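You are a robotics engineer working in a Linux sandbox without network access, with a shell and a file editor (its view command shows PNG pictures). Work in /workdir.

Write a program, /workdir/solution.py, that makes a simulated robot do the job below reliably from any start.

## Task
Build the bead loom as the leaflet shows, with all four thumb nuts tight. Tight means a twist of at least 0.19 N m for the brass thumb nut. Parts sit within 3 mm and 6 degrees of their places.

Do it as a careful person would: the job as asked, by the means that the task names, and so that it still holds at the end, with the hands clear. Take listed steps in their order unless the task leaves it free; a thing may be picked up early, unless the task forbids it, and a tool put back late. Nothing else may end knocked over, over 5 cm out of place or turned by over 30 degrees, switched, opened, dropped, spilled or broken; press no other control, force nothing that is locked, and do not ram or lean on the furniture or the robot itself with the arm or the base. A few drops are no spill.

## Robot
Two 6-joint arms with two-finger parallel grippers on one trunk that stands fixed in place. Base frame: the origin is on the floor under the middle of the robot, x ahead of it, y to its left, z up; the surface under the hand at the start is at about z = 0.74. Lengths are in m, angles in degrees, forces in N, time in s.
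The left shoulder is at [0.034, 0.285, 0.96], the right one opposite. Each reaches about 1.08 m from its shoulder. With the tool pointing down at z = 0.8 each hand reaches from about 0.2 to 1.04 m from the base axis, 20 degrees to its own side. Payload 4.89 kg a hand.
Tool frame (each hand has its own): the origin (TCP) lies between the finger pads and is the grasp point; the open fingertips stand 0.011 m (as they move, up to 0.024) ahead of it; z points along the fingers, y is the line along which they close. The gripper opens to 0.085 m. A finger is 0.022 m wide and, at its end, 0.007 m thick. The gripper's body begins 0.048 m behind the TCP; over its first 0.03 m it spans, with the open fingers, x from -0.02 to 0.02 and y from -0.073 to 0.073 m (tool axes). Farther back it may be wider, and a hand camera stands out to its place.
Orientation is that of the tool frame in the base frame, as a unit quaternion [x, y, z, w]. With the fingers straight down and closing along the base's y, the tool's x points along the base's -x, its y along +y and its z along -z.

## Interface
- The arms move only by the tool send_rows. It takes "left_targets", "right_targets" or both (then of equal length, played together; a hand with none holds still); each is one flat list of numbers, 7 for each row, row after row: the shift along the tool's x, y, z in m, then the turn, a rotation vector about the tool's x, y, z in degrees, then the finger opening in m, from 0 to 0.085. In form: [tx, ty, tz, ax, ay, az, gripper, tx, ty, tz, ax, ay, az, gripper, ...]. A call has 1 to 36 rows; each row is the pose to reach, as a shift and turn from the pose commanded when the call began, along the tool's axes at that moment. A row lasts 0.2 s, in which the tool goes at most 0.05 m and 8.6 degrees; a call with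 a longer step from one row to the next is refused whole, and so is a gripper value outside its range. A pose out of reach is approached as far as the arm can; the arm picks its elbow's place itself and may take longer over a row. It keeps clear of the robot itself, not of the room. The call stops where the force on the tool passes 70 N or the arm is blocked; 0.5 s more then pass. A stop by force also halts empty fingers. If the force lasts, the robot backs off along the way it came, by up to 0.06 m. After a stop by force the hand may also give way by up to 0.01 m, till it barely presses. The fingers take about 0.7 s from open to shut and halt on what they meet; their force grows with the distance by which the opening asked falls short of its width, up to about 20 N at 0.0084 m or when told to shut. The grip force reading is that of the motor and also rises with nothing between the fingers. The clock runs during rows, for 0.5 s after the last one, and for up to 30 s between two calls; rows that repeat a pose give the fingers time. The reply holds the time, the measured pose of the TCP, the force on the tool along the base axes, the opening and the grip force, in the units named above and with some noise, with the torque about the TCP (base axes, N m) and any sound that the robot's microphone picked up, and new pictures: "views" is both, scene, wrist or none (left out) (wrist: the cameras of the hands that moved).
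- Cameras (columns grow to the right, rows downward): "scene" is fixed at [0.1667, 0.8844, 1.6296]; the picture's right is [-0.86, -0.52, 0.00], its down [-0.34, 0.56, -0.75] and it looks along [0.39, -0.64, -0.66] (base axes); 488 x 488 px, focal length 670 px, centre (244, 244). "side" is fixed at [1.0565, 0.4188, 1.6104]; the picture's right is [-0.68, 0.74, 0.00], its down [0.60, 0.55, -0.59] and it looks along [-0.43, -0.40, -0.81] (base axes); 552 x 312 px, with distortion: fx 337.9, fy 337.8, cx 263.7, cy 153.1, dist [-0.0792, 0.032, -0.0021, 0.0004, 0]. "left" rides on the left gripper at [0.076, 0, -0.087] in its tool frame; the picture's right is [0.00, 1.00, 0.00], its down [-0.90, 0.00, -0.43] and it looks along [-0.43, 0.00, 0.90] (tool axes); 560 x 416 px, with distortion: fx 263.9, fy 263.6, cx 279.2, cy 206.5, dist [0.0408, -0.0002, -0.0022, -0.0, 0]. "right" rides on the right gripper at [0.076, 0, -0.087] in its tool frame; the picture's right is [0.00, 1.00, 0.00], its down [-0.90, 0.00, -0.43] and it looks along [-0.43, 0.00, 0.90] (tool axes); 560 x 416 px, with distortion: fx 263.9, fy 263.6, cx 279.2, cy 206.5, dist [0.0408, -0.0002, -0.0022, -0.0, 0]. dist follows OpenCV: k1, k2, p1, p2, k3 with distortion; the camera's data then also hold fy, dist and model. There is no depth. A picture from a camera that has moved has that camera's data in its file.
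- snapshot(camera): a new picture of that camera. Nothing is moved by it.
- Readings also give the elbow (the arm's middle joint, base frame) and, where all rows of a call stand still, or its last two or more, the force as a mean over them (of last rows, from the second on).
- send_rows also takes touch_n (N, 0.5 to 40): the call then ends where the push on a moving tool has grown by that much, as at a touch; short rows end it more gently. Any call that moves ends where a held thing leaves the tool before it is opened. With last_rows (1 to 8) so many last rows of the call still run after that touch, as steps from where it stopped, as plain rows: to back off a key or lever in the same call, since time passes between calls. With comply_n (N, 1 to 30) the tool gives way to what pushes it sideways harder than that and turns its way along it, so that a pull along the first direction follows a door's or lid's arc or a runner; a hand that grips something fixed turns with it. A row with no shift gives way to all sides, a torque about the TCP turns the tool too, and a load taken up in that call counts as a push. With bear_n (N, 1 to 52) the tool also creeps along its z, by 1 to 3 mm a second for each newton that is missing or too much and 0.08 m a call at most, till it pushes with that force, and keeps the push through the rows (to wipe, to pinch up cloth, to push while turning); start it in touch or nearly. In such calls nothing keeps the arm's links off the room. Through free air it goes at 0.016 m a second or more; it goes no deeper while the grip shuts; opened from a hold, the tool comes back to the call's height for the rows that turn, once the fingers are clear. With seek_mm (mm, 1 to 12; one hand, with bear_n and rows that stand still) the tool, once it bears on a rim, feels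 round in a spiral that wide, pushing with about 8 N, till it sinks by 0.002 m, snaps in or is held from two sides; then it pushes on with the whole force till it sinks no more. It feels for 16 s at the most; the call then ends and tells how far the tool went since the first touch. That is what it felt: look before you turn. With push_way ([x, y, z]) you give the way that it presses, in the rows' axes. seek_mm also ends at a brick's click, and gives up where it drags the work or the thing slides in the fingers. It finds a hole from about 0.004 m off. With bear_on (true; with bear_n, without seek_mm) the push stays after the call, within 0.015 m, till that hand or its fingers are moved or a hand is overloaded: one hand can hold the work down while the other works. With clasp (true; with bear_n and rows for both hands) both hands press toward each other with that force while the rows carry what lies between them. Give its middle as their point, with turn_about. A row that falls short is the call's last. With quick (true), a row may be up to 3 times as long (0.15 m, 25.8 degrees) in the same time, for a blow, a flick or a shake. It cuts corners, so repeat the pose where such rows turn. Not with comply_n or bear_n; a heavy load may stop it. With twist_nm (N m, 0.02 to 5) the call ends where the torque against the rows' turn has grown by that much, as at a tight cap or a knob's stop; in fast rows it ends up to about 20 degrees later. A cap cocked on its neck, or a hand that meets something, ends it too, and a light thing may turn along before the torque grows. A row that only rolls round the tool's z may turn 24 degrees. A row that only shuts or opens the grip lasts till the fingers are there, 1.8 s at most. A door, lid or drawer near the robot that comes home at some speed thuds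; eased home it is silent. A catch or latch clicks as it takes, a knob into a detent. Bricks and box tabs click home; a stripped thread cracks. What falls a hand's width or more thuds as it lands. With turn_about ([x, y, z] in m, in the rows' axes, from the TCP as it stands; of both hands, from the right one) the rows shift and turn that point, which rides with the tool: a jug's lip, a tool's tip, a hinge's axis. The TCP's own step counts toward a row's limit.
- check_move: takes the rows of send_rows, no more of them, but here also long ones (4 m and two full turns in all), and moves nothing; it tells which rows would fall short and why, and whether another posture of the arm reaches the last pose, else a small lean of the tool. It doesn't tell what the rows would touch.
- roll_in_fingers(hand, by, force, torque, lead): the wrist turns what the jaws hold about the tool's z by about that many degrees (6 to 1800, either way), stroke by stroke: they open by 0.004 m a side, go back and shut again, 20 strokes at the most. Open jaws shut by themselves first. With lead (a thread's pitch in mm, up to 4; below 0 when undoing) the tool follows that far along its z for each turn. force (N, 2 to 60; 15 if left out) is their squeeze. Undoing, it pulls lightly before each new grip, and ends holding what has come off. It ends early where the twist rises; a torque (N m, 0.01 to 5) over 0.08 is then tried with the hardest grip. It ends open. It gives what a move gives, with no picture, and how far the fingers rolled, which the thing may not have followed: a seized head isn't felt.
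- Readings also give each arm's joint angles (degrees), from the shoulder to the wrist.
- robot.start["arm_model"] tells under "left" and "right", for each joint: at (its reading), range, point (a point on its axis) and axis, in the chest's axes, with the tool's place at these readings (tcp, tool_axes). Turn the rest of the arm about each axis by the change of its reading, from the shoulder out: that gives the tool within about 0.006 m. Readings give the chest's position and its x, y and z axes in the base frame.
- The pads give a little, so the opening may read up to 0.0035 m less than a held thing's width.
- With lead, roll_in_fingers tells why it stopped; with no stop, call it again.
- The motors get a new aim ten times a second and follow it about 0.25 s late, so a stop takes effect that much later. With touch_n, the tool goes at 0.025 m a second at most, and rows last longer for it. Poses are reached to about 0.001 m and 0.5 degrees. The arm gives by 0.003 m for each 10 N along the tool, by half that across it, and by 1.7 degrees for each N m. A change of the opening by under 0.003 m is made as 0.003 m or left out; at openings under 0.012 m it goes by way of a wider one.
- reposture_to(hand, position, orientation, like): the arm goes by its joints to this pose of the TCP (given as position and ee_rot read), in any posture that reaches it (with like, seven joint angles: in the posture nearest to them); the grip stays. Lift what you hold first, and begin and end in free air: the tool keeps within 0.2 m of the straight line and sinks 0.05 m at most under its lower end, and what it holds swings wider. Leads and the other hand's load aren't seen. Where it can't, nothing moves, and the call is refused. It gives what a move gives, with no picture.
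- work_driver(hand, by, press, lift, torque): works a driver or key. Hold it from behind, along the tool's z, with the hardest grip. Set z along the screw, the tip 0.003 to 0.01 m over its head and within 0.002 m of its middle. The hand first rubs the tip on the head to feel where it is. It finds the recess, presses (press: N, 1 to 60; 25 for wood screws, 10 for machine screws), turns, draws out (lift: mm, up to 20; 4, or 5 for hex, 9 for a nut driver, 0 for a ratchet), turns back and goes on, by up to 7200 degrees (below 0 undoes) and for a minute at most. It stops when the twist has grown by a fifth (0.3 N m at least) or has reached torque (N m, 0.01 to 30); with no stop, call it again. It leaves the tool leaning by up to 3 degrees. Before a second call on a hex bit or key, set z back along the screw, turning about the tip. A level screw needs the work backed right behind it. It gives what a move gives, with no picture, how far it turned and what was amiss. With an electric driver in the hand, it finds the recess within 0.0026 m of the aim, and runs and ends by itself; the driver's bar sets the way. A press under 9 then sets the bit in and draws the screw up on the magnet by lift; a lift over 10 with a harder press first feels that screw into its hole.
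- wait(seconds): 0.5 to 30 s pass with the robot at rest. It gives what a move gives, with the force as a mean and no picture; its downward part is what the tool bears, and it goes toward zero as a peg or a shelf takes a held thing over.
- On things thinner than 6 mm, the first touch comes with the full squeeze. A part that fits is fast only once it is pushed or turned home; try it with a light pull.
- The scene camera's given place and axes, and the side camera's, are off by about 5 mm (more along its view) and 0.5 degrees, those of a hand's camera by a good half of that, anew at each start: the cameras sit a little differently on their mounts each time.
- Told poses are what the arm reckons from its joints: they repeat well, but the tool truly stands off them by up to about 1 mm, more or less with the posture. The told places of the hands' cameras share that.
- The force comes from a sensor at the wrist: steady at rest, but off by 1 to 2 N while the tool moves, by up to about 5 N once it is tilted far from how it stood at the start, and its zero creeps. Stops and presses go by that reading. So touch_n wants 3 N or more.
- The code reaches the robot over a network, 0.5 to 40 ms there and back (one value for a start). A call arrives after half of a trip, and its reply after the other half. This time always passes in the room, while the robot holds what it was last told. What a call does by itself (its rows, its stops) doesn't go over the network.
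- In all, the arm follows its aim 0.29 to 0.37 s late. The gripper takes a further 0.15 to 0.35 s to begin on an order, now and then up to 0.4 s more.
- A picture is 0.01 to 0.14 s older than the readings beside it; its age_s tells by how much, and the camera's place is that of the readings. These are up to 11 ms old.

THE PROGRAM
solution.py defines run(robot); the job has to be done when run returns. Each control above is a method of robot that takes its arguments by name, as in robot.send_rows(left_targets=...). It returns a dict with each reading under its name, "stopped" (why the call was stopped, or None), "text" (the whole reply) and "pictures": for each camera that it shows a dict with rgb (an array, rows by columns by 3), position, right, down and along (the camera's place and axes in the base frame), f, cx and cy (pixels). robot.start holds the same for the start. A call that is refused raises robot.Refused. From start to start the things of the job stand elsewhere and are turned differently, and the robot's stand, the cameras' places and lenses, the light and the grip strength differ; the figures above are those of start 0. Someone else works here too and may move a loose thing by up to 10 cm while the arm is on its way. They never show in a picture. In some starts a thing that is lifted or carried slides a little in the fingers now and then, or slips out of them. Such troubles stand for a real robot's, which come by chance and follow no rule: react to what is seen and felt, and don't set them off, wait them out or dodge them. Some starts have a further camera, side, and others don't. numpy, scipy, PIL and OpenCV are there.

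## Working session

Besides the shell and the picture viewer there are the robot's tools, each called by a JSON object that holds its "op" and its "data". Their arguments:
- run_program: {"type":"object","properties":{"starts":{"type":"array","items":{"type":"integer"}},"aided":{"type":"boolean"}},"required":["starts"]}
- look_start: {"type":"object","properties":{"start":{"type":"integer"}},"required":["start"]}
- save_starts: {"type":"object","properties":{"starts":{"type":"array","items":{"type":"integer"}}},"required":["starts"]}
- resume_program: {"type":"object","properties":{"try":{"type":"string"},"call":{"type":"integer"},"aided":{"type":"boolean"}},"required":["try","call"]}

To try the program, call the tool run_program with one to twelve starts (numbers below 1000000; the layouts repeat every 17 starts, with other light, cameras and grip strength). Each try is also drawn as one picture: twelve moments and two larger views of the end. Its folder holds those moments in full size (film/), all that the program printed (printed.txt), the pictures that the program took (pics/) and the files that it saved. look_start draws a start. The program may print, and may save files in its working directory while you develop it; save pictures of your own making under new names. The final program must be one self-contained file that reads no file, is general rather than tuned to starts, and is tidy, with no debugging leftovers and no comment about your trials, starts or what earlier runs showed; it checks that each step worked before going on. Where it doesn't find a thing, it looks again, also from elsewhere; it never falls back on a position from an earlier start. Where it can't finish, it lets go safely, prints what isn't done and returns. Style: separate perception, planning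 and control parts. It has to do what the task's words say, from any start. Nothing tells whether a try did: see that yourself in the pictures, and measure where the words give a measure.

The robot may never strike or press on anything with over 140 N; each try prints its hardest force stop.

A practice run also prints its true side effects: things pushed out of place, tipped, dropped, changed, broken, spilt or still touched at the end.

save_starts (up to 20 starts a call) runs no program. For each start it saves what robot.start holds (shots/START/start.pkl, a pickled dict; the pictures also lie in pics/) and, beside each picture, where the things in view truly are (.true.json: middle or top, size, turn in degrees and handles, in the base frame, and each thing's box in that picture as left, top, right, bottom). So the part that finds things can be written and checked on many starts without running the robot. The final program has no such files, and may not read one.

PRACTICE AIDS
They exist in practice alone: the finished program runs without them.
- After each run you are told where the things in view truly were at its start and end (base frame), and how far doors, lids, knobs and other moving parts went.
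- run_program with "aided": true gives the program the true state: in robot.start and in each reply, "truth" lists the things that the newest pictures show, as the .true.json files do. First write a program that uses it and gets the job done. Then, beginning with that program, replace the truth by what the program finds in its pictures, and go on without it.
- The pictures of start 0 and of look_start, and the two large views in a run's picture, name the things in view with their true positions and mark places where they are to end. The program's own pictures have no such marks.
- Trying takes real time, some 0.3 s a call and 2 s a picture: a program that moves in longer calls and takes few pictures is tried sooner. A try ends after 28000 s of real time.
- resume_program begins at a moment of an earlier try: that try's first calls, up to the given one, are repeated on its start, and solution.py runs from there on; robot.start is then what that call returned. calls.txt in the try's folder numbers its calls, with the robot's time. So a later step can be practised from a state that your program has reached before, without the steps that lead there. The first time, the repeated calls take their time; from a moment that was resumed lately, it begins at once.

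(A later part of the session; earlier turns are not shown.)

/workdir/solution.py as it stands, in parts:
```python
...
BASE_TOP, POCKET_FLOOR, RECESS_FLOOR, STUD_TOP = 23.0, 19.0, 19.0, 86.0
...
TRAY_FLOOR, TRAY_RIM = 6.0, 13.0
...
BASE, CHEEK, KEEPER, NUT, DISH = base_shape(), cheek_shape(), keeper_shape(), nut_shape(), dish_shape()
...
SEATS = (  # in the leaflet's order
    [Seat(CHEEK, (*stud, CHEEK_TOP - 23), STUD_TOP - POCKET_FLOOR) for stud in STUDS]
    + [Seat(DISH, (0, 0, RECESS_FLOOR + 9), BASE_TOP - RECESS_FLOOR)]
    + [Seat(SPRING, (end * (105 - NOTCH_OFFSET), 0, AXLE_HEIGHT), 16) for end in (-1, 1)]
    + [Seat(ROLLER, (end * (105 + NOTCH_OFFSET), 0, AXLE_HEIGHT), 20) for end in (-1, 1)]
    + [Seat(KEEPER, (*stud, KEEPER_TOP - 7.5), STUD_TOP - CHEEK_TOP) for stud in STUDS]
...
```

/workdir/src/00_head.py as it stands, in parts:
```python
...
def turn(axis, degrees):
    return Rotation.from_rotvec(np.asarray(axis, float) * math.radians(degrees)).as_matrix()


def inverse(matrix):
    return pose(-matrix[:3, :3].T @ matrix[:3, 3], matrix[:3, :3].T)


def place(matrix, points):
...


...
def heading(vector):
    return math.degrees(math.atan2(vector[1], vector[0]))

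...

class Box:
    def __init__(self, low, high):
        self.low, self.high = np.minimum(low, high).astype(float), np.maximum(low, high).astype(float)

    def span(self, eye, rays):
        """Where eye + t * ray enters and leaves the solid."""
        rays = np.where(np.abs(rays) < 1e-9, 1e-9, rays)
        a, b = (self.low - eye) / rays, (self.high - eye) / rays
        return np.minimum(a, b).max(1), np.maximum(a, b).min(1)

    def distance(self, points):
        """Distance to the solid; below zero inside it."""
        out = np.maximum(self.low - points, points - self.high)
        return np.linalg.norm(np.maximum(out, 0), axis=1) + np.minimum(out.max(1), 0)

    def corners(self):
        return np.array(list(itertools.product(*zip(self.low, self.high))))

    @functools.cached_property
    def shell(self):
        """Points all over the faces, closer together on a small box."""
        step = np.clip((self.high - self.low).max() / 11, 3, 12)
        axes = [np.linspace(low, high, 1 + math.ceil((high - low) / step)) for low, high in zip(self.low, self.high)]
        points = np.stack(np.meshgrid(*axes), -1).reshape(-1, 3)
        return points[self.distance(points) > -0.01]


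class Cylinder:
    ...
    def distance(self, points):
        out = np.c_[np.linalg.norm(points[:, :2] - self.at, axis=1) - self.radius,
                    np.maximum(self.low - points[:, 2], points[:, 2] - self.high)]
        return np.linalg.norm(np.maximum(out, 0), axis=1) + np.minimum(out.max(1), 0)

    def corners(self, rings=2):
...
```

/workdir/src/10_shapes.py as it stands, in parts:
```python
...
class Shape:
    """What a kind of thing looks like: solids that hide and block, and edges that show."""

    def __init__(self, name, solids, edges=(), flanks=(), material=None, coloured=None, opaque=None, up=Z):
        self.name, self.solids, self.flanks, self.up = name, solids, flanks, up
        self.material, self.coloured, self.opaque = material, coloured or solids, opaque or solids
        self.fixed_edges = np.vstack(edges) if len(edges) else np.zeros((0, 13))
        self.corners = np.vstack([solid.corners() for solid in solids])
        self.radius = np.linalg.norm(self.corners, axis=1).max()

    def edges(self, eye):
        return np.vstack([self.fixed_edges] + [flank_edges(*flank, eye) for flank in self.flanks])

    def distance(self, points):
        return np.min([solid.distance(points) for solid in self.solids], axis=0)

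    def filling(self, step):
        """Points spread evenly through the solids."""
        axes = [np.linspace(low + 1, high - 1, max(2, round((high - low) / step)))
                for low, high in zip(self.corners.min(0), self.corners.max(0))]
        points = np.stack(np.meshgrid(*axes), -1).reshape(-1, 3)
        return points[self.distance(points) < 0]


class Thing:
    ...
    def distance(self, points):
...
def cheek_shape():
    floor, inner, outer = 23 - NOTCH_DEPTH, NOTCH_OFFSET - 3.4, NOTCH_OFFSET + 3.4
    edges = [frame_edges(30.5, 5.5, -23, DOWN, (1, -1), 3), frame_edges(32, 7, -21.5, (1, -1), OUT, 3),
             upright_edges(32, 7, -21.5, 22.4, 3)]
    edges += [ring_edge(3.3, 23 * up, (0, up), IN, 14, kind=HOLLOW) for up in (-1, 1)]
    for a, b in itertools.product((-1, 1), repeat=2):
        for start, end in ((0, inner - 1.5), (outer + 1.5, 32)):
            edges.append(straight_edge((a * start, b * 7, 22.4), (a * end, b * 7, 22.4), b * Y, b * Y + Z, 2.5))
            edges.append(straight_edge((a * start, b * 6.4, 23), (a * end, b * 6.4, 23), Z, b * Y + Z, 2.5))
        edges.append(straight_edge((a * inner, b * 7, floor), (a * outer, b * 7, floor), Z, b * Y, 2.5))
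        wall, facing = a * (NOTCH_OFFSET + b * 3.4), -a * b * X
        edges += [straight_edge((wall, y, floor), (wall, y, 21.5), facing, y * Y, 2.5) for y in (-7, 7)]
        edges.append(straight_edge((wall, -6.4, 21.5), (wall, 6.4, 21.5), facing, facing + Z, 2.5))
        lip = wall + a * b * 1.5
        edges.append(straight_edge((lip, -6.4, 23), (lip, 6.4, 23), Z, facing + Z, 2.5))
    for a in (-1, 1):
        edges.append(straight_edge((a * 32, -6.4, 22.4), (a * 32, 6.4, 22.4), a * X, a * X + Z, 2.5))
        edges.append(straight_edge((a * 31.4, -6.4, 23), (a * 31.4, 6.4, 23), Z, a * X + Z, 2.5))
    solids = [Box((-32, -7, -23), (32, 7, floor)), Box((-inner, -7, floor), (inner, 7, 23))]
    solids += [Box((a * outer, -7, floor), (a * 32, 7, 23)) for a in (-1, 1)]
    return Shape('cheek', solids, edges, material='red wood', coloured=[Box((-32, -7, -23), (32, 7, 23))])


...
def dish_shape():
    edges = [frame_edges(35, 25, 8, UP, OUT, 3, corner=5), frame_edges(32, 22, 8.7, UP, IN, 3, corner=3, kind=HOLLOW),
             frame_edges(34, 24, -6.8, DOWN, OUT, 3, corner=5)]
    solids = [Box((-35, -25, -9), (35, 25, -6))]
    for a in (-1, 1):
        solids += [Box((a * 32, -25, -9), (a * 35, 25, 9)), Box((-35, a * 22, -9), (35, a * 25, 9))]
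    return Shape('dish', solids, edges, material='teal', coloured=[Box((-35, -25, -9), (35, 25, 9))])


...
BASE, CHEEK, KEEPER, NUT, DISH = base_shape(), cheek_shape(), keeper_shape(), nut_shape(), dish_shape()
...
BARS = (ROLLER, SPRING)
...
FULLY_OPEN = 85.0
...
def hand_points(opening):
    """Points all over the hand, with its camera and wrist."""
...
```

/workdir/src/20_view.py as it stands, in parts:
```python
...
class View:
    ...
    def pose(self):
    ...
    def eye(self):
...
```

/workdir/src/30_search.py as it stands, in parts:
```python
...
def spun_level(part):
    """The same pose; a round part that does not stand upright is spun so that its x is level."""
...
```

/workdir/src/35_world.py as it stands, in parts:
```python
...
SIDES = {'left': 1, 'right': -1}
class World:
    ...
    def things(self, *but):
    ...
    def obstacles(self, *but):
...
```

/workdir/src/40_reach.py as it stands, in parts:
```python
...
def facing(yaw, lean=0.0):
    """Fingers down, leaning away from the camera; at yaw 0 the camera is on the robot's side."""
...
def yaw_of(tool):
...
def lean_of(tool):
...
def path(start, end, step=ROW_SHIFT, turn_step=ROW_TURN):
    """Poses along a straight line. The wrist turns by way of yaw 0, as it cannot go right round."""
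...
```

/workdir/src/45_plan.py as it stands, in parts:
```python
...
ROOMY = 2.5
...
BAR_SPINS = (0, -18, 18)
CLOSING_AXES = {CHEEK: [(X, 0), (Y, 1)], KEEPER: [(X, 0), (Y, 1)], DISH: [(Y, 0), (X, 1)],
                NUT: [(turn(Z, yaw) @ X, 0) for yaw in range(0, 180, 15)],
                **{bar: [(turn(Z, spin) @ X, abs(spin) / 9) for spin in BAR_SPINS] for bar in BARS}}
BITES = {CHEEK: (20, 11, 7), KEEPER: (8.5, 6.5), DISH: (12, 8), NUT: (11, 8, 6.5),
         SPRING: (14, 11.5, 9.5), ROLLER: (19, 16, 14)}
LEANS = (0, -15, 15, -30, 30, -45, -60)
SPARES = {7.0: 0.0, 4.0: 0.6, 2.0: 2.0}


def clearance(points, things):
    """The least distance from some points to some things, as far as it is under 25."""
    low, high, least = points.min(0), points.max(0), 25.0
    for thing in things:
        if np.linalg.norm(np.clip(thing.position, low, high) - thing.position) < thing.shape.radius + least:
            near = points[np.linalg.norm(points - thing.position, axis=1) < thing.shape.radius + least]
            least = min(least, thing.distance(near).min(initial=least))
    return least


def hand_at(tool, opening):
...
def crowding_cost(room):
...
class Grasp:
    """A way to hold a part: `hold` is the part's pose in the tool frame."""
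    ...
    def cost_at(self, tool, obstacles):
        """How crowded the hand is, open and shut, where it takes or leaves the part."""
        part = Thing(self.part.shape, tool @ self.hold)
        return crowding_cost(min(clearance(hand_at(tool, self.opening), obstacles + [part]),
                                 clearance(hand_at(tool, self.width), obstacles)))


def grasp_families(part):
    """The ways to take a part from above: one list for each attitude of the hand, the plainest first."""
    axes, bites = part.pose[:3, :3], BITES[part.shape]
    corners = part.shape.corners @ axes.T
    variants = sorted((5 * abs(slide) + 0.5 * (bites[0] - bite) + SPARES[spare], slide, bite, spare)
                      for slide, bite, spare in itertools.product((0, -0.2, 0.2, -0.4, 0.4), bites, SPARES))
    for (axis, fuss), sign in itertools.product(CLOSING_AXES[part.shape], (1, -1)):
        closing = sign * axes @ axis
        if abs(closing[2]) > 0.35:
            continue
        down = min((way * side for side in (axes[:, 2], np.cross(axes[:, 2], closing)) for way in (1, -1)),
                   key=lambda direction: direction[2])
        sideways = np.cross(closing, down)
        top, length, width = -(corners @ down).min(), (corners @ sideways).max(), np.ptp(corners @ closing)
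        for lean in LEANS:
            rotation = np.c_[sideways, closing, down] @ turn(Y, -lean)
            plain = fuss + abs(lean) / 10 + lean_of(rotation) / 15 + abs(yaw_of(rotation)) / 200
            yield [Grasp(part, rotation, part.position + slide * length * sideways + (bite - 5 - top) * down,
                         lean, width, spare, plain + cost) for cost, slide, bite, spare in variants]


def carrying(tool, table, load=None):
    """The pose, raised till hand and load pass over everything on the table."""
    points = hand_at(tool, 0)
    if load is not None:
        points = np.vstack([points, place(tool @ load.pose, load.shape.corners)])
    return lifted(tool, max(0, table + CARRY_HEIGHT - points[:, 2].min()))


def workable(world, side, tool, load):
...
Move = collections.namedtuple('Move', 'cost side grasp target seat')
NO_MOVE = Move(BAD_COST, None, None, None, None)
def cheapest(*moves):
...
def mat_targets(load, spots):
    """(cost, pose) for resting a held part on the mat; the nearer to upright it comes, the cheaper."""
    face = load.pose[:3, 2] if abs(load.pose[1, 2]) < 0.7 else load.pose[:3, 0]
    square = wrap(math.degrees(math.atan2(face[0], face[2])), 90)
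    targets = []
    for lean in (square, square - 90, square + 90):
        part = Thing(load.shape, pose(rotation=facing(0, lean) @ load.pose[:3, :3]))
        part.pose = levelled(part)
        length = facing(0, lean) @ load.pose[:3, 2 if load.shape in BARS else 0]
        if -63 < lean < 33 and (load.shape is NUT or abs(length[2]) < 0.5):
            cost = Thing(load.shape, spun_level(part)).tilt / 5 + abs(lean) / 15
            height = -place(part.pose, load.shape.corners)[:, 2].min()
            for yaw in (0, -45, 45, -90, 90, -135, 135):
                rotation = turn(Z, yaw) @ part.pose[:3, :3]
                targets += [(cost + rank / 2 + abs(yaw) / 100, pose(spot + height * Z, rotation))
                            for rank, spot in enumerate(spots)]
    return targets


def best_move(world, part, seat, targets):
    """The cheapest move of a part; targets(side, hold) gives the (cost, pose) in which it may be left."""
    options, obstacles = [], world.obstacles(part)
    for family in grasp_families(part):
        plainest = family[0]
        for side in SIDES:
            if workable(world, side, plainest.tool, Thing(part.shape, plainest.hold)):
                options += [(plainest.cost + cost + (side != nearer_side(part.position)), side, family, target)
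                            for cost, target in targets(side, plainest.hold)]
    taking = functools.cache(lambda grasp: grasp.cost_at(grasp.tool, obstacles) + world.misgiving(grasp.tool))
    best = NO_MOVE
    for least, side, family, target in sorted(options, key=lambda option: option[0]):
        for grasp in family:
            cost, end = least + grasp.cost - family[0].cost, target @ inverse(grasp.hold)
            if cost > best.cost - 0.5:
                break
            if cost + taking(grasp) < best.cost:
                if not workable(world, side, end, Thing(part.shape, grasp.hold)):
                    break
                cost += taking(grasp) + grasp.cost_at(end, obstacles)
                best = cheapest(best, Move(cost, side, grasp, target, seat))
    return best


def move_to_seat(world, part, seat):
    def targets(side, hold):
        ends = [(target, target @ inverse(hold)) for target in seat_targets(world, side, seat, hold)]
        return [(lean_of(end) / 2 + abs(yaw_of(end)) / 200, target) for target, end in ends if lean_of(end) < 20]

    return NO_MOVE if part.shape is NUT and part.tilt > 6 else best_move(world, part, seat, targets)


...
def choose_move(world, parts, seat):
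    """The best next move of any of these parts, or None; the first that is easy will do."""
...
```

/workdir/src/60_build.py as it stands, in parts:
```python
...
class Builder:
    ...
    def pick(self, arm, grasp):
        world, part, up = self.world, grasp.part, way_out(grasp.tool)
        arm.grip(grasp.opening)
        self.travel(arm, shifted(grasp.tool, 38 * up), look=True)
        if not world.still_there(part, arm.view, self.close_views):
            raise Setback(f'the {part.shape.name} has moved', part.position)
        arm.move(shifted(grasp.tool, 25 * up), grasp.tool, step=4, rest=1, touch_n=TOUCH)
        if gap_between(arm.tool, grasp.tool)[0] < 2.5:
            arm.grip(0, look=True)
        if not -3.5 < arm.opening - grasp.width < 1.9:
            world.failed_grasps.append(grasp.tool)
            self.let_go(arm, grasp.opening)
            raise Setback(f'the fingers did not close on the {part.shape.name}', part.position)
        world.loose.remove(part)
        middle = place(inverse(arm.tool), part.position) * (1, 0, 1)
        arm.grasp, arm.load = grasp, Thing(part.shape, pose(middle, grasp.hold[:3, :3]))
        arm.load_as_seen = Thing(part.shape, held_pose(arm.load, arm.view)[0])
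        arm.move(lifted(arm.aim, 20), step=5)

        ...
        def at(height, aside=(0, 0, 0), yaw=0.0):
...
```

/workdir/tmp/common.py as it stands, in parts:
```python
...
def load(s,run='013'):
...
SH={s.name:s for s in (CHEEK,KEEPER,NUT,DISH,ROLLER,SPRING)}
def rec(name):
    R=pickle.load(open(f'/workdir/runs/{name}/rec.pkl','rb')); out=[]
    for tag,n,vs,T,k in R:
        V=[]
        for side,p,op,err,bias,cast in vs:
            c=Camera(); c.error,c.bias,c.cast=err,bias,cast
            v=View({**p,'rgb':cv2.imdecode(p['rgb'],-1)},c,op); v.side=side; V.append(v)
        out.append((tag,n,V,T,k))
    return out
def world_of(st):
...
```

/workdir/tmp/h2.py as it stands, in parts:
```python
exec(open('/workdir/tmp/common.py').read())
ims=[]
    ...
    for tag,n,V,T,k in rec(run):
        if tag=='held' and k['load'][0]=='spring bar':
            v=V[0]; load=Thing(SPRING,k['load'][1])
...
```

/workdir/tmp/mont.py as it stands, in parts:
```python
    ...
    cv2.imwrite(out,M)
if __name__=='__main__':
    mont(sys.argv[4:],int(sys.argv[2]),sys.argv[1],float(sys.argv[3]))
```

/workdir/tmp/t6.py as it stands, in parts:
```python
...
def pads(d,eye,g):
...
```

View /workdir/tmp/m.png

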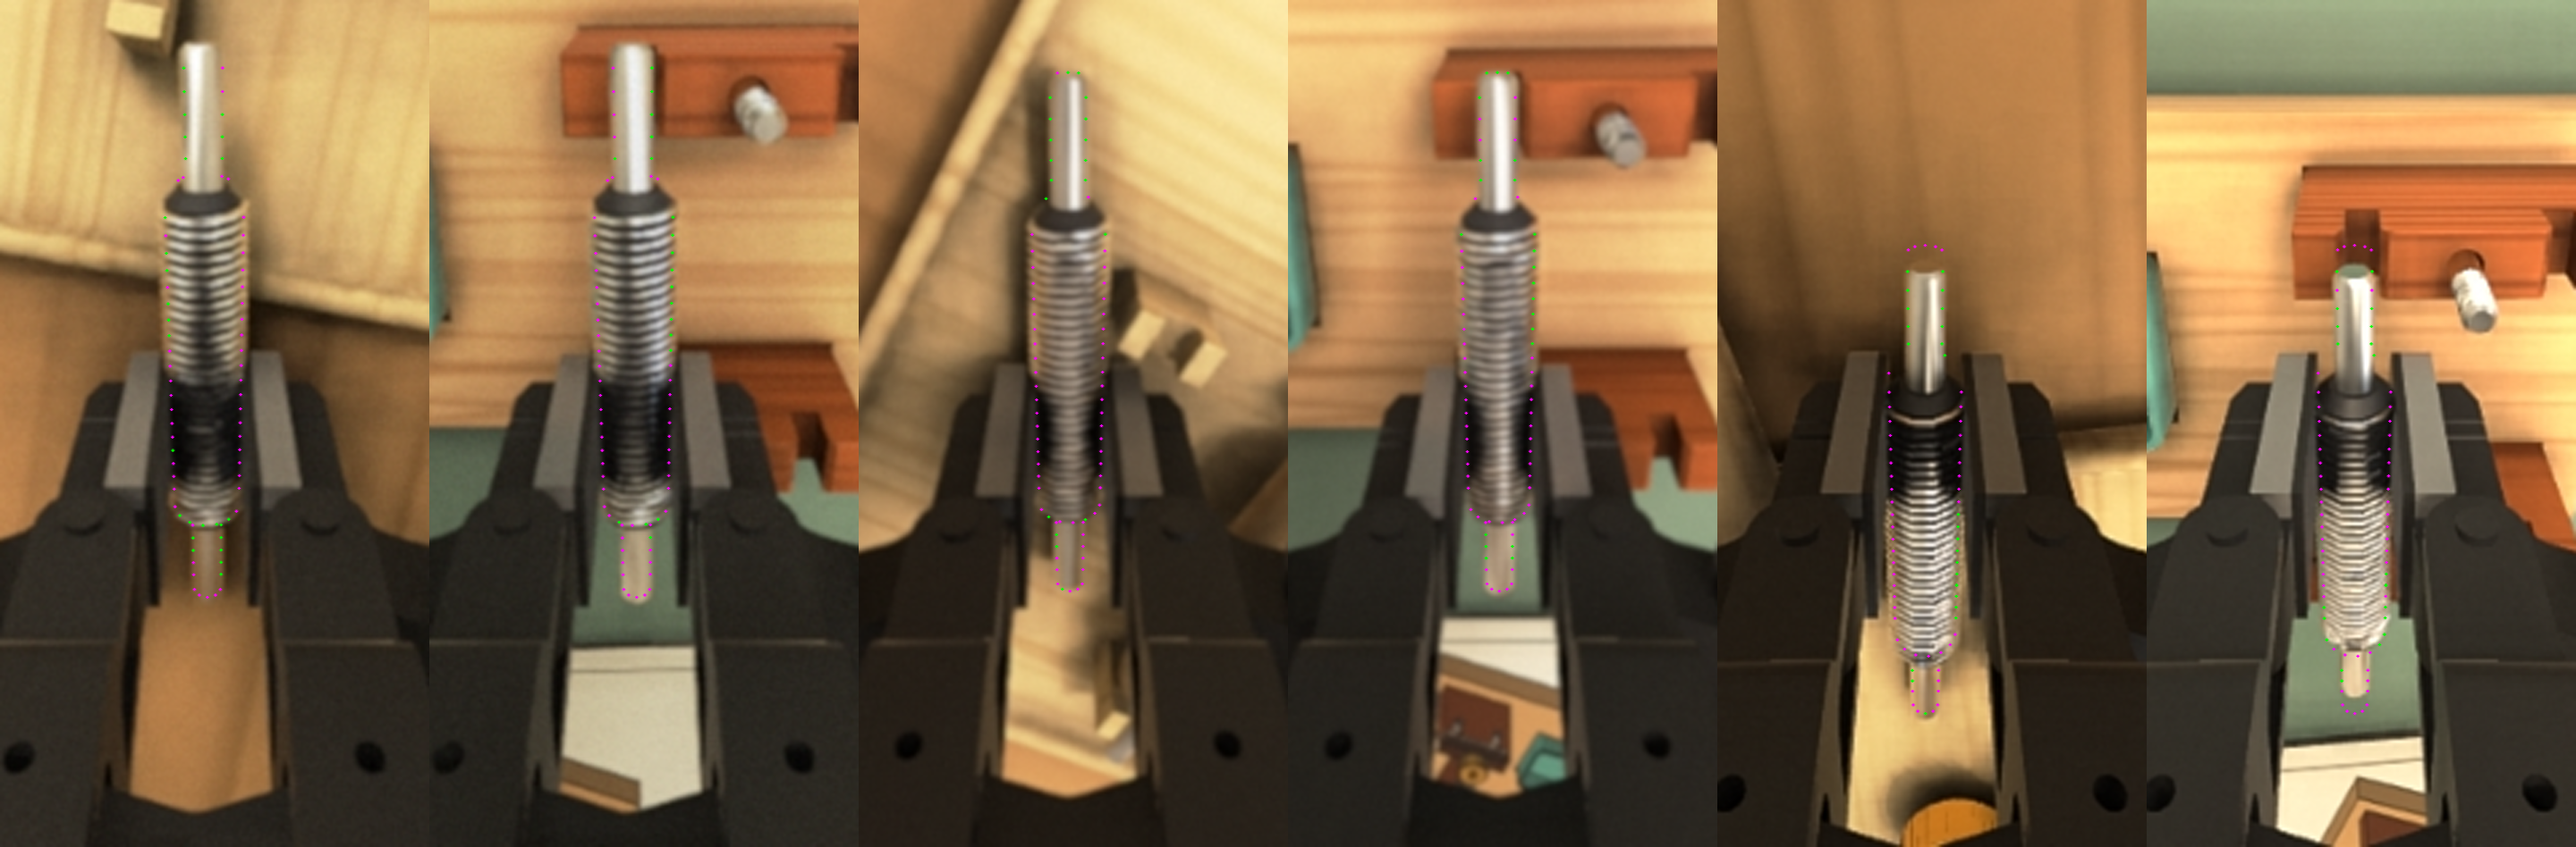

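```bash
cd /workdir && cat > tmp/p2.py <<'E'
# ideal execution of the planner for dropped parts
exec(open('/workdir/tmp/common.py').read())
import os
if not os.path.exists('tmp/states.pkl'):
    S={}
    for run in sorted(glob.glob('runs/016_start*')):
        R=pickle.load(open(run+'/rec.pkl','rb')); S[run[-2:]]={k['seat']:k['state'] for tag,n,vs,T,k in R if tag=='seated'}
    pickle.dump(S,open('tmp/states.pkl','wb'))
S=pickle.load(open('tmp/states.pkl','rb')); S.pop('27'); S.pop('19')
ATT={'cheek':dict(up=np.eye(3),down=turn(X,180),flat=turn(X,90),end=turn(Y,90)),'keeper':dict(up=np.eye(3),down=turn(X,180),side=turn(X,90)),
 'dish':dict(up=np.eye(3),down=turn(X,180),side=turn(X,90)),'nut':dict(up=np.eye(3),down=turn(X,180),lean=turn(X,33),edge=turn(X,90)),'roller':dict(flat=turn(X,90)),'spring bar':dict(flat=turn(X,90))}
def drop(w,shape,R,rng,where):
    for _ in range(200):
        if where=='base': xy=place(w.base.pose,[rng.uniform(-140,140),rng.uniform(-50,50),0])[:2]
        elif where=='near': xy=place(w.base.pose,[rng.uniform(-220,220),rng.uniform(-130,130),0])[:2]
        else: t=w.trays[rng.integers(len(w.trays))]; xy=place(t.pose,[rng.uniform(-120,120),rng.uniform(-100,100),0])[:2]
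        floor={'base':BASE_TOP,'near':0,'tray':TRAY_FLOOR}[where]
        rot=turn(Z,rng.uniform(0,360))@R; p=Thing(shape,pose((*xy,w.table+floor-(shape.corners@rot[2]).min()),rot))
        pts=np.vstack([place(p.pose,s.shell) for s in shape.solids])
        if min(o.distance(pts).min() for o in w.obstacles())>-0.3: p.pose=spun_level(p); return p
def solve(w,seat,p):
    steps=[]
    for _ in range(6):
        m=choose_move(w,[p],seat)
        if m is None: return False,steps
        steps.append(round(m.cost))
        if m.seat: return True,steps
        w.loose.remove(m.grasp.part); q=Thing(m.grasp.part.shape,m.target); q.pose=spun_level(q); w.loose.append(q)
        if m.grasp.part is p: p=q
    return False,steps
if __name__=='__main__':
  rng=np.random.default_rng(int(sys.argv[2]) if len(sys.argv)>2 else 0)
  for name in sys.argv[1].split(','):
    name=name.replace('_',' '); shape=SH[name]
    for an,R in ATT[name].items():
        for where in ('near','base','tray'):
            res=[]; t=time.time()
            for k in range(5):
                run=list(S)[rng.integers(len(S))]; idx=[i for i,s in enumerate(SEATS) if s.shape is shape and i in S[run]]
                if not idx: continue
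                i=idx[rng.integers(len(idx))]; w=world_of(S[run][i]); p=drop(w,shape,R,rng,where)
                if p is None: continue
                w.loose.append(p); ok,steps=solve(w,SEATS[i],p); res.append(f"{'' if ok else 'FAIL'}{steps}"+('' if ok else f'@{run}:{i}{np.round(place(inverse(w.base.pose),p.position))}'))
            print(name,an,where,*res,f'{time.time()-t:.0f}s',flush=True)
E
export OMP_NUM_THREADS=1; python3 tmp/p2.py dish > tmp/o1.txt; (timeout 500 python3 tmp/p2.py cheek,roller,spring_bar >> tmp/o1.txt 2>&1 & timeout 500 python3 tmp/p2.py keeper,nut > tmp/o2.txt 2>&1; wait); cat tmp/o1.txt tmp/o2.txt
```

```text
Still running in the background as job /tmp/bash_jobs.1000/b45178544a99 (pid 5475).
```

```bash
cd /workdir && cat tmp/o1.txt tmp/o2.txt; ps aux | grep p2.py | head
```

```text
dish up near [1] [2] [2] [2] [2] 1s
dish up base [1] [2] [1] [2] [2] 1s
dish up tray [2] [2] [3] [2] [2] 1s
dish down near [39, 28, 2] [46, 39, 28, 2] [53, 39, 28, 2] [41, 28, 2] FAIL[39, 29, 29, 29, 29, 29]@31:4[ 11. 119.   9.] 93s
dish down base [46, 28, 2] [41, 28, 2] [39, 28, 2] [42, 28, 2] [40, 28, 2] 56s
dish down tray [39, 28, 2] [39, 30, 1] [39, 28, 2] [39, 28, 2] [39, 28, 2] 47s
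dish side near FAIL[29, 29, 29, 29, 29, 29]@23:4[-137. -106.   25.] FAIL[29, 29, 29, 29, 29, 29]@25:4[-172.  -53.   25.] [29, 29, 2] FAIL[29, 29, 29, 29, 29, 29]@20:4[-116.   96.   25.] FAIL[29, 29, 29, 29, 29, 29]@32:4[-20. 117.  25.] 145s
dish side base [29, 29, 2] [30, 2] FAIL[31, 29, 29, 29, 29, 29]@31:4[-29.  37.  48.] [29, 2] FAIL[29, 29, 29, 29, 29, 29]@31:4[ 15. -11.  48.] 123s
dish side tray FAIL[29, 29, 29, 29, 29, 29]@24:4[ 216. -106.   31.] [28, 2] [28, 2] FAIL[29, 29, 29, 29, 29, 29]@32:4[-216.   47.   31.] FAIL[29, 29, 29, 29, 29, 29]@20:4[398. -14.  31.] 61s
cheek up near [1] [0] [0] [0] [0] 1s
cheek up base [0] [2] [0] [0] [0] 1s
cheek up tray [0] [0] [0] [0] [10] 0s
cheek down near FAIL[47, 46, 46, 46, 46, 46]@25:3[41. 91. 23.] FAIL[47, 46, 46, 46, 46, 46]@26:3[ -59. -110.   23.] FAIL[46, 46, 46, 46, 46, 46]@24:2[ 89. 115.  23.] FAIL[46, 46, 46, 46, 46, 46]@21:0[ -5. 124.  23.] FAIL[46, 46, 46, 46, 46, 46]@31:0[-101.   94.   23.] 425s
keeper up near [2] [1] [2] [1] [1] 2s
keeper up base [36] [1] [5] [2] [40] 26s
keeper up tray [1] [3] [32] [2] [1] 20s
keeper down near FAIL[48, 46, 46, 46, 46, 46]@31:12[-34.  98.   8.] FAIL[46, 46, 46, 46, 46, 46]@18:12[ -41. -130.    8.] FAIL[47, 46, 46, 46, 46, 46]@28:10[112. 108.   8.] FAIL[47, 46, 46, 46, 46, 46]@31:9[  31. -106.    8.] FAIL[47, 46, 46, 46, 46, 46]@31:12[ 38. -98.   8.] 335s
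agent     5480  0.0  0.0   7696  3136 ?        S    03:24   0:00 timeout 500 python3 tmp/p2.py cheek,roller,spring_bar
agent     5481  0.0  0.0   7696  3152 ?        S    03:24   0:00 timeout 500 python3 tmp/p2.py keeper,nut
agent     5702  0.0  0.0   4320  2624 ?        S    03:31   0:00 grep p2.py
```

```bash
cd /workdir && pkill -f p2.py; python3 - <<'E'
def sub(f,a,b):
    s=open(f).read(); assert s.count(a)==1,(f,a,s.count(a)); open(f,'w').write(s.replace(a,b))
P='src/45_plan.py'
s=open(P).read(); i=s.index('def grasp_families'); j=s.index('def carrying')
s=s[:i]+'''def pad_places(part, lean, depth, length):
    """(cost, slide, bite) for the pads, on a part that reaches so far down and sideways from its middle.

    A part that lies the wrong way up is taken deep, and by a corner that stays off the mat after a quarter turn.
    """
    bites, slides = BITES[part.shape], [(5 * abs(share), share * length) for share in (0, -0.2, 0.2, -0.4, 0.4)]
    if part.tilt > 45:
        bites = [depth + min(depth, 10) - gap for gap in (2, 4.5)]
        if lean in (min(LEANS), max(LEANS)):
            slides.append((0, np.sign(lean) * (7 + 12 * math.cos(math.radians(lean)) - min(length, 10))))
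    return [(cost + 0.5 * (bites[0] - bite), slide, bite) for cost, slide in slides for bite in bites]


def grasp_families(part):
    """The ways to take a part from above: one list for each attitude of the hand, the plainest first."""
    axes = part.pose[:3, :3]
    corners = part.shape.corners @ axes.T
    for (axis, fuss), sign in itertools.product(CLOSING_AXES[part.shape], (1, -1)):
        closing = sign * axes @ axis
        if abs(closing[2]) > 0.35:
            continue
        down = min((way * side for side in (axes[:, 2], np.cross(axes[:, 2], closing)) for way in (1, -1)),
                   key=lambda direction: direction[2])
        sideways = np.cross(closing, down)
        depth, length, width = (corners @ down).max(), (corners @ sideways).max(), np.ptp(corners @ closing)
        for lean in LEANS:
            rotation = np.c_[sideways, closing, down] @ turn(Y, -lean)
            plain = fuss + abs(lean) / 10 + lean_of(rotation) / 15 + abs(yaw_of(rotation)) / 200
            family = [Grasp(part, rotation, part.position + slide * sideways + (bite - 5 - depth) * down,
                            lean, width, spare, plain + cost + SPARES[spare])
                      for cost, slide, bite in pad_places(part, lean, depth, length) for spare in SPARES]
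            yield sorted(family, key=lambda grasp: grasp.cost)


'''+s[j:]
open(P,'w').write(s)
sub(P,".tilt / 5 + abs(lean) / 15",".tilt / 3.5 + abs(lean) / 15")
sub(P,"            if cost + taking(grasp) < best.cost:\n","            if hand_at(end, grasp.width)[:, 2].min() > world.table and cost + taking(grasp) < best.cost:\n")
E
sed -i 's/range(5):/range(4):/; s/for _ in range(6):/for _ in range(5):/' tmp/p2.py
export OMP_NUM_THREADS=1; (timeout 400 python3 tmp/p2.py cheek,dish > tmp/o1.txt 2>&1 & timeout 400 python3 tmp/p2.py keeper,nut > tmp/o2.txt 2>&1; wait); cat tmp/o1.txt tmp/o2.txt
```

```text
cheek up near [1] [0] [0] [0] 1s
cheek up base [0] [2] [2] [2] 2s
cheek up tray [0] [0] [0] [0] 0s
cheek down near [48, 22, 1] [47, 21, 0] [61, 47, 37, 21, 0] [48, 37, 22, 0] 5s
cheek down base FAIL[63, 48, 38, 38, 38]@18:3[-65.   4.  46.] [48, 22, 0] [48, 24, 1] [48, 24, 0] 8s
cheek down tray [47, 21, 1] [49, 21, 0] [61, 47, 21, 1] [47, 21, 0] 3s
cheek flat near [22, 0] [37, 31, 0] [21, 0] [53, 35, 0] 11s
cheek flat base FAIL[43, 37, 37, 37, 37]@32:1[-66.  33.  30.] [24, 0] [25, 0] [21, 0] 10s
cheek flat tray [25, 0] [21, 0] [21, 0] [21, 0] 5s
cheek end near [72, 48, 22, 0] [21, 0] [65, 0] [21, 0] 6s
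cheek end base [21, 0] [21, 0] [21, 0] [21, 0] 2s
cheek end tray [20, 0] [21, 0] [21, 0] [21, 0] 3s
dish up near [2] [2] [2] [2] 1s
dish up base [2] [2] [3] [2] 1s
dish up tray [1] [2] [2] [2] 1s
dish down near [64, 48, 24, 1] [63, 49, 23, 2] [70, 48, 23, 1] [63, 48, 22, 2] 17s
dish down base [48, 22, 2] [50, 23, 1] [48, 22, 2] [49, 23, 2] 5s
dish down tray [48, 24, 2] [68, 49, 23, 1] [49, 24, 1] [48, 24, 1] 18s
dish side near FAIL[37, 37, 37, 37, 37]@32:4[ 109. -117.   25.] FAIL[41, 37, 37, 37, 37]@31:4[ 153. -130.   25.] FAIL[37, 37, 37, 37, 37]@23:4[89. 83. 25.] [24, 2] 7s
dish side base [23, 1] [24, 2] [37, 25, 2] FAIL[37, 37, 37, 37, 37]@21:4[129.  23.  48.] 3s
dish side tray [23, 1] [26, 2] [23, 2] [24, 1] 5s
keeper up near [2] [1] [2] [1] 2s
keeper up base [23, 1] [36] [1] [5] 25s
keeper up tray [1] [4] [2] [3] 3s
keeper down near [49, 37, 1] FAIL[49, 37, 37, 37, 37]@32:12[  99. -107.    8.] FAIL[49, 37, 37, 37, 37]@23:12[-12. 107.   8.] [50, 23, 1] 11s
keeper down base FAIL[]@32:9[-114.    8.   30.] [50, 23, 1] FAIL[]@31:10[84. -2. 30.] [63, 49, 29, 1] 39s
keeper down tray [64, 49, 23, 2] [49, 23, 1] [49, 23, 2] [64, 49, 23, 2] 18s
keeper side near [70, 23, 2] FAIL[]@20:10[112. 108.   7.] [50, 23, 1] FAIL[]@31:12[ 38. -98.   7.] 23s
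keeper side base FAIL[]@18:10[91.  3. 30.] [68, 2] FAIL[]@32:12[-48. -32.  30.] FAIL[70, 37, 37, 37, 37]@20:9[  3. -48.  30.] 27s
keeper side tray FAIL[37, 37, 37, 37, 37]@23:11[-289.  -98.   13.] [23, 1] [24, 1] [49, 1] 8s
nut up near [1] [1] [1] [1] 3s
```

```bash
cd /workdir && python3 - <<'E'
def sub(f,a,b):
    s=open(f).read(); assert s.count(a)==1,(f,a,s.count(a)); open(f,'w').write(s.replace(a,b))
P='src/45_plan.py'; S='src/10_shapes.py'; B='src/60_build.py'
sub(S,'''    """What a kind of thing looks like: solids that hide and block, and edges that show."""

    def __init__(self, name, solids, edges=(), flanks=(), material=None, coloured=None, opaque=None, up=Z):
        self.name, self.solids, self.flanks, self.up = name, solids, flanks, up
        self.material, self.coloured, self.opaque = material, coloured or solids, opaque or solids
''','''    """What a kind of thing is like: solids that hide and block, edges that show, and a body for the pads."""

    def __init__(self, name, solids, edges=(), flanks=(), material=None, coloured=None, opaque=None, body=None, up=Z):
        self.name, self.solids, self.flanks, self.body, self.up = name, solids, flanks, body or solids[0], up
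        self.material, self.coloured, self.opaque = material, coloured or solids, opaque or solids
''')
sub(S,"    return Shape('cheek', solids, edges, material='red wood', coloured=[Box((-32, -7, -23), (32, 7, 23))])",
"    body = Box((-32, -7, -23), (32, 7, 23))\n    return Shape('cheek', solids, edges, material='red wood', coloured=[body], body=body)")
sub(S,"    return Shape('dish', solids, edges, material='teal', coloured=[Box((-35, -25, -9), (35, 25, 9))])",
"    body = Box((-35, -25, -9), (35, 25, 9))\n    return Shape('dish', solids, edges, material='teal', coloured=[body], body=body)")
sub(P,"CLOSING_AXES = {CHEEK: [(X, 0), (Y, 1)], KEEPER: [(X, 0), (Y, 1)], DISH: [(Y, 0), (X, 1)],",
"CLOSING_AXES = {CHEEK: [(X, 0), (Y, 1), (Z, 2)], KEEPER: [(X, 0), (Y, 1), (Z, 2)], DISH: [(Y, 0), (X, 1)],")
sub(P,"LEANS = (0, -15, 15, -30, 30, -45, -60)\n","TURNING_LEANS = (30, -60)\nLEANS = (0, -15, 15, -30, -45, *TURNING_LEANS)\n")
sub(P,"if lean in (min(LEANS), max(LEANS)):","if lean in TURNING_LEANS:")
sub(P,'''        down = min((way * side for side in (axes[:, 2], np.cross(axes[:, 2], closing)) for way in (1, -1)),
                   key=lambda direction: direction[2])
        sideways = np.cross(closing, down)
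        depth, length, width = (corners @ down).max(), (corners @ sideways).max(), np.ptp(corners @ closing)
''','''        across = axes[:, 0 if axis is Z else 2]
        down = min((way * side for side in (across, np.cross(across, closing)) for way in (1, -1)),
                   key=lambda direction: direction[2])
        sideways, faces = np.cross(closing, down), part.shape.body.corners() @ axes.T @ closing
        depth, length, width = (corners @ down).max(), (corners @ sideways).max(), np.ptp(faces)
        middle = part.position + faces.mean() * closing
''')
sub(P,"Grasp(part, rotation, part.position + slide * sideways","Grasp(part, rotation, middle + slide * sideways")
sub(B,"        middle = place(inverse(arm.tool), part.position) * (1, 0, 1)\n","        middle = place(inverse(arm.tool), part.position) * (1, 0, 1) + grasp.hold[1, 3] * Y\n")
sub(P,'''def best_move(world, part, seat, targets):''','''def turnable(world, part, things):
    """Whether a part that lies the wrong way up leaves a hand the room to give it a quarter turn toward upright."""
    ways = [part.pose[:3, 2]] if part.tilt < 135 else [part.pose[:3, 1], -part.pose[:3, 1]]
    tools = [pose(part.position + 5 * Z, facing(heading(-lean * way), lean)) for way in ways for lean in TURNING_LEANS]
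    return any(workable(world, side, tool, None) and clearance(hand_at(tool, FULLY_OPEN), things) > 5
               for tool in tools for side in SIDES)


def best_move(world, part, seat, targets):''')
s=open(P).read(); i=s.index('    best = NO_MOVE\n    for least'); j=s.index('def move_to_seat')
s=s[:i]+'''    best = NO_MOVE
    for least, side, family, target in sorted(options, key=lambda option: option[0]):
        for grasp in family:
            cost = least + grasp.cost - family[0].cost
            if cost > best.cost - 0.5:
                break
            if cost + taking(grasp) < best.cost:
                end, left = target @ inverse(grasp.hold), Thing(part.shape, target)
                if not workable(world, side, end, Thing(part.shape, grasp.hold)):
                    break
                cost += taking(grasp) + grasp.cost_at(end, obstacles)
                if cost < best.cost and seat is None and left.tilt > 45 and part.shape not in BARS:
                    cost += 0 if turnable(world, left, world.things(part)) else 8
                best = cheapest(best, Move(cost, side, grasp, target, seat))
    return best


'''+s[j:]
open(P,'w').write(s)
E
sed -i "s/^    name=name.replace('_',' '); shape=SH\[name\]/    name=name.replace('_',' '); shape=SH[name]; skip=('up',) if name!='nut' else ()/; s/        for where in ('near','base','tray'):/        for where in ('near','base','tray') if an not in skip else ():/" tmp/p2.py
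export OMP_NUM_THREADS=1; (timeout 500 python3 tmp/p2.py cheek,dish,keeper > tmp/o1.txt 2>&1 & timeout 500 python3 tmp/p2.py nut > tmp/o2.txt 2>&1; wait); cat tmp/o1.txt tmp/o2.txt
```

```text
cheek down near [48, 22, 0] [47, 22, 0] [63, 48, 22, 0] [49, 22, 0] 25s
cheek down base [48, 22, 0] [63, 48, 22, 1] [63, 48, 22, 0] [63, 48, 22, 0] 31s
cheek down tray [49, 22, 0] [49, 22, 0] [47, 22, 0] [48, 22, 0] 17s
cheek flat near [22, 0] [38, 22, 0] [37, 21, 0] [38, 0] 11s
cheek flat base [22, 0] [22, 0] [21, 0] [21, 0] 5s
cheek flat tray [38, 22, 0] [38, 21, 0] [39, 22, 0] [45, 22, 0] 26s
cheek end near [21, 0] [25, 0] [49, 21, 0] [21, 0] 3s
cheek end base [22, 0] [21, 0] [40, 0] [21, 0] 6s
cheek end tray [20, 0] [21, 0] [22, 0] [21, 0] 3s
dish down near [49, 23, 1] [48, 23, 1] [63, 48, 23, 2] [64, 49, 24, 2] 17s
dish down base [64, 49, 23, 1] [63, 48, 22, 2] [63, 49, 23, 1] [48, 23, 2] 28s
dish down tray [49, 23, 1] [50, 23, 1] [49, 23, 1] [49, 23, 1] 22s
dish side near [23, 1] [29, 2] [23, 1] [37, 28, 2] 18s
dish side base [28, 2] [40, 1] [37, 24, 1] [23, 1] 28s
dish side tray [23, 2] [25, 2] [23, 1] [28, 2] 14s
keeper down near [64, 50, 24, 1] [49, 23, 1] [57, 23, 2] [68, 49, 23, 2] 45s
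keeper down base [63, 49, 24, 1] FAIL[]@23:11[106.   0.  30.] [66, 52, 23, 2] FAIL[]@21:12[98. 10. 30.] 85s
keeper down tray [50, 23, 1] [49, 23, 1] [50, 23, 3] [60, 23, 1] 42s
keeper side near [39, 23, 2] [23, 2] [37, 23, 1] [26, 2] 25s
nut up near [1] [1] [1] [1] 5s
nut up base [3] [7] [46, 1] [23] 295s
nut up tray [1] [11] [2] [1] 34s
```

```bash
cd /workdir && python3 - <<'E'
P='src/45_plan.py'
s=open(P).read(); i=s.index('    best = NO_MOVE\n    for least'); j=s.index('def move_to_seat')
s=s[:i]+'''    best = NO_MOVE
    for least, side, family, target in sorted(options, key=lambda option: option[0]):
        for grasp in family:
            cost, bound = least + grasp.cost - family[0].cost, 0.92 * best.cost - 0.3
            if cost > bound:
                break
            cost += taking(grasp)
            if cost > bound:
                continue
            end, left = target @ inverse(grasp.hold), Thing(part.shape, target)
            if cost + crowding_cost(hand_at(end, grasp.width)[:, 2].min() - world.table) > bound:
                continue
            if not workable(world, side, end, Thing(part.shape, grasp.hold)):
                break
            cost += grasp.cost_at(end, obstacles)
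            if cost < bound and left.tilt > 45 and part.shape not in BARS:
                cost += 0 if turnable(world, left, world.things(part)) else 8
            best = cheapest(best, Move(cost, side, grasp, target, seat))
    return best


'''+s[j:]
open(P,'w').write(s)
E
export OMP_NUM_THREADS=1; (timeout 500 python3 tmp/p2.py keeper,roller,spring_bar 1 > tmp/o1.txt 2>&1 & timeout 500 python3 tmp/p2.py nut > tmp/o2.txt 2>&1; wait); cat tmp/o1.txt tmp/o2.txt
```

```text
keeper down near [49, 24, 2] [50, 24, 1] [66, 49, 24, 1] [50, 24, 1] 13s
keeper down base FAIL[]@24:9[-61. -28.  30.] [79, 50, 24, 1] FAIL[]@25:9[-67.  -8.  30.] FAIL[]@23:11[74. 20. 30.] 46s
keeper down tray [49, 23, 1] [54, 24, 1] [51, 24, 1] [50, 23, 1] 10s
keeper side near [40, 24, 2] [38, 24, 1] [38, 24, 1] [40, 24, 1] 14s
keeper side base FAIL[]@25:11[130.  25.  30.] [23, 1] FAIL[]@20:12[ 86. -23.  30.] FAIL[]@28:10[-80.  28.  30.] 33s
keeper side tray [23, 1] [27, 3] [25, 1] [23, 1] 4s
roller flat near [3] [2] [8] [5] 2s
roller flat base [66, 1] [35] FAIL[]@31:8[ 61. -18.  34.] [69, 1] 122s
roller flat tray [9] [2] [12, 1] [2] 2s
spring bar flat near [1] [1] [25, 1] [2] 26s
spring bar flat base [54, 1] [46] [11] [4] 67s
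spring bar flat tray [2] [4] [2] [1] 1s
nut up near [1] [1] [1] [1] 5s
nut up base [3] [7] [46, 1] [23] 290s
nut up tray [1] [11] [2] [1] 33s
nut down near [48, 21, 1] [50, 24, 1] [49, 23, 1] [48, 22, 1] 65s
nut down base [50, 23, 1] [53, 27, 2] [48, 23, 0] [50, 22, 1] 63s
```

```bash
cd /workdir && cat > tmp/p3.py <<'E'
import sys; sys.argv=['x']; __name__='lib'
exec(open('/workdir/tmp/p2.py').read())
import cProfile,pstats
rng=np.random.default_rng(0)
w=world_of(S['24'][14]); p=Thing(NUT,w.base.pose@pose((58,10,BASE_TOP+7))); w.loose.append(p)
pr=cProfile.Profile(); pr.enable(); m=choose_move(w,[p],SEATS[14]); pr.disable(); print(m and m.cost)
pstats.Stats(pr).sort_stats('cumtime').print_stats(18)
E
OMP_NUM_THREADS=1 python3 tmp/p3.py | cut -c1-150 | grep -v "^$"
```

```text
4.595274929524049
         2420939 function calls in 9.070 seconds
   Ordered by: cumulative time
   List reduced from 184 to 18 due to restriction <18>
   ncalls  tottime  percall  cumtime  percall filename:lineno(function)
        1    0.000    0.000    9.070    9.070 /workdir/src/45_plan.py:245(choose_move)
        1    0.000    0.000    9.070    9.070 /workdir/src/45_plan.py:232(next_move)
        1    0.001    0.001    9.070    9.070 /workdir/src/45_plan.py:209(move_to_seat)
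        1    0.006    0.006    9.068    9.068 /workdir/src/45_plan.py:178(best_move)
      569    0.028    0.000    8.449    0.015 /workdir/src/45_plan.py:52(cost_at)
      558    0.003    0.000    8.334    0.015 /workdir/src/45_plan.py:187(<lambda>)
     1138    0.629    0.001    8.326    0.007 /workdir/src/45_plan.py:21(clearance)
    12755    0.014    0.000    5.968    0.000 /workdir/src/10_shapes.py:102(distance)
    12755    0.052    0.000    5.651    0.000 /workdir/src/10_shapes.py:78(distance)
   149750    5.120    0.000    5.120    0.000 {method 'reduce' of 'numpy.ufunc' objects}
    32261    0.788    0.000    3.130    0.000 /workdir/src/00_head.py:100(distance)
    44525    0.019    0.000    2.560    0.000 {method 'max' of 'numpy.ndarray' objects}
    10998    0.414    0.000    2.332    0.000 /workdir/src/00_head.py:134(distance)
    14384    0.280    0.000    0.283    0.000 /workdir/src/00_head.py:38(place)
      347    0.000    0.000    0.270    0.001 /workdir/src/45_plan.py:103(workable)
      587    0.002    0.000    0.247    0.000 /workdir/src/40_reach.py:58(reachable)
```

```bash
cd /workdir && python3 - <<'E'
def sub(f,a,b):
    s=open(f).read(); assert s.count(a)==1,(f,a,s.count(a)); open(f,'w').write(s.replace(a,b))
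H='src/00_head.py'; P='src/45_plan.py'
sub(H,'''class Box:
''','''def signed_distance(*beyond):
    """The distance to a solid, below zero inside it, from how far points lie beyond it in each of its directions."""
    beyond = np.array(beyond)
    return np.sqrt((np.maximum(beyond, 0) ** 2).sum(0)) + np.minimum(beyond.max(0), 0)


class Box:
''')
sub(H,'''        """Distance to the solid; below zero inside it."""
        out = np.maximum(self.low - points, points - self.high)
        return np.linalg.norm(np.maximum(out, 0), axis=1) + np.minimum(out.max(1), 0)
''','''        return signed_distance(*(np.maximum(low - along, along - high)
                                 for low, high, along in zip(self.low, self.high, points.T)))
''')
sub(H,'''        out = np.c_[np.linalg.norm(points[:, :2] - self.at, axis=1) - self.radius,
                    np.maximum(self.low - points[:, 2], points[:, 2] - self.high)]
        return np.linalg.norm(np.maximum(out, 0), axis=1) + np.minimum(out.max(1), 0)
''','''        x, y, z = points.T
        return signed_distance(np.hypot(x - self.at[0], y - self.at[1]) - self.radius,
                               np.maximum(self.low - z, z - self.high))
''')
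sub(P,'''def clearance(points, things):
    """The least distance from some points to some things, as far as it is under 25."""
    low, high, least = points.min(0), points.max(0), 25.0
    for thing in things:
        if np.linalg.norm(np.clip(thing.position, low, high) - thing.position) < thing.shape.radius + least:
            near = points[np.linalg.norm(points - thing.position, axis=1) < thing.shape.radius + least]
            least = min(least, thing.distance(near).min(initial=least))
    return least
''','''def clearance(points, things, least=25.0):
    """The least distance from some points to some things, as far as it is under a limit."""
    along = np.ascontiguousarray(points.T)
    for thing in things:
        corners, margin = place(thing.pose, thing.shape.corners), max(least, 0)
        near = (along > corners.min(0)[:, None] - margin) & (along < corners.max(0)[:, None] + margin)
        if near.all(0).any():
            least = min(least, thing.distance(points[near.all(0)]).min())
    return least
''')
sub(P,'''        return crowding_cost(min(clearance(hand_at(tool, self.opening), obstacles + [part]),
                                 clearance(hand_at(tool, self.width), obstacles)))''','''        return crowding_cost(min(clearance(hand_at(tool, self.opening), obstacles + [part], ROOMY),
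                                 clearance(hand_at(tool, self.width), obstacles, ROOMY)))''')
E
OMP_NUM_THREADS=1 python3 tmp/p3.py | cut -c1-150 | grep -v "^$" | head -14; python3 -c "
exec(open('/workdir/tmp/common.py').read()); print(len(hand_points(30)))"
```

```text
4.595274929524049
         1542939 function calls in 2.115 seconds
   Ordered by: cumulative time
   List reduced from 193 to 18 due to restriction <18>
   ncalls  tottime  percall  cumtime  percall filename:lineno(function)
        1    0.000    0.000    2.115    2.115 /workdir/src/45_plan.py:246(choose_move)
        1    0.000    0.000    2.114    2.114 /workdir/src/45_plan.py:233(next_move)
        1    0.001    0.001    2.114    2.114 /workdir/src/45_plan.py:210(move_to_seat)
        1    0.003    0.003    2.113    2.113 /workdir/src/45_plan.py:179(best_move)
      569    0.003    0.000    1.522    0.003 /workdir/src/45_plan.py:53(cost_at)
      558    0.001    0.000    1.515    0.003 /workdir/src/45_plan.py:188(<lambda>)
     1138    0.278    0.000    1.461    0.001 /workdir/src/45_plan.py:21(clearance)
     5043    0.004    0.000    0.800    0.000 /workdir/src/10_shapes.py:102(distance)
     5043    0.013    0.000    0.723    0.000 /workdir/src/10_shapes.py:78(distance)
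5008
```

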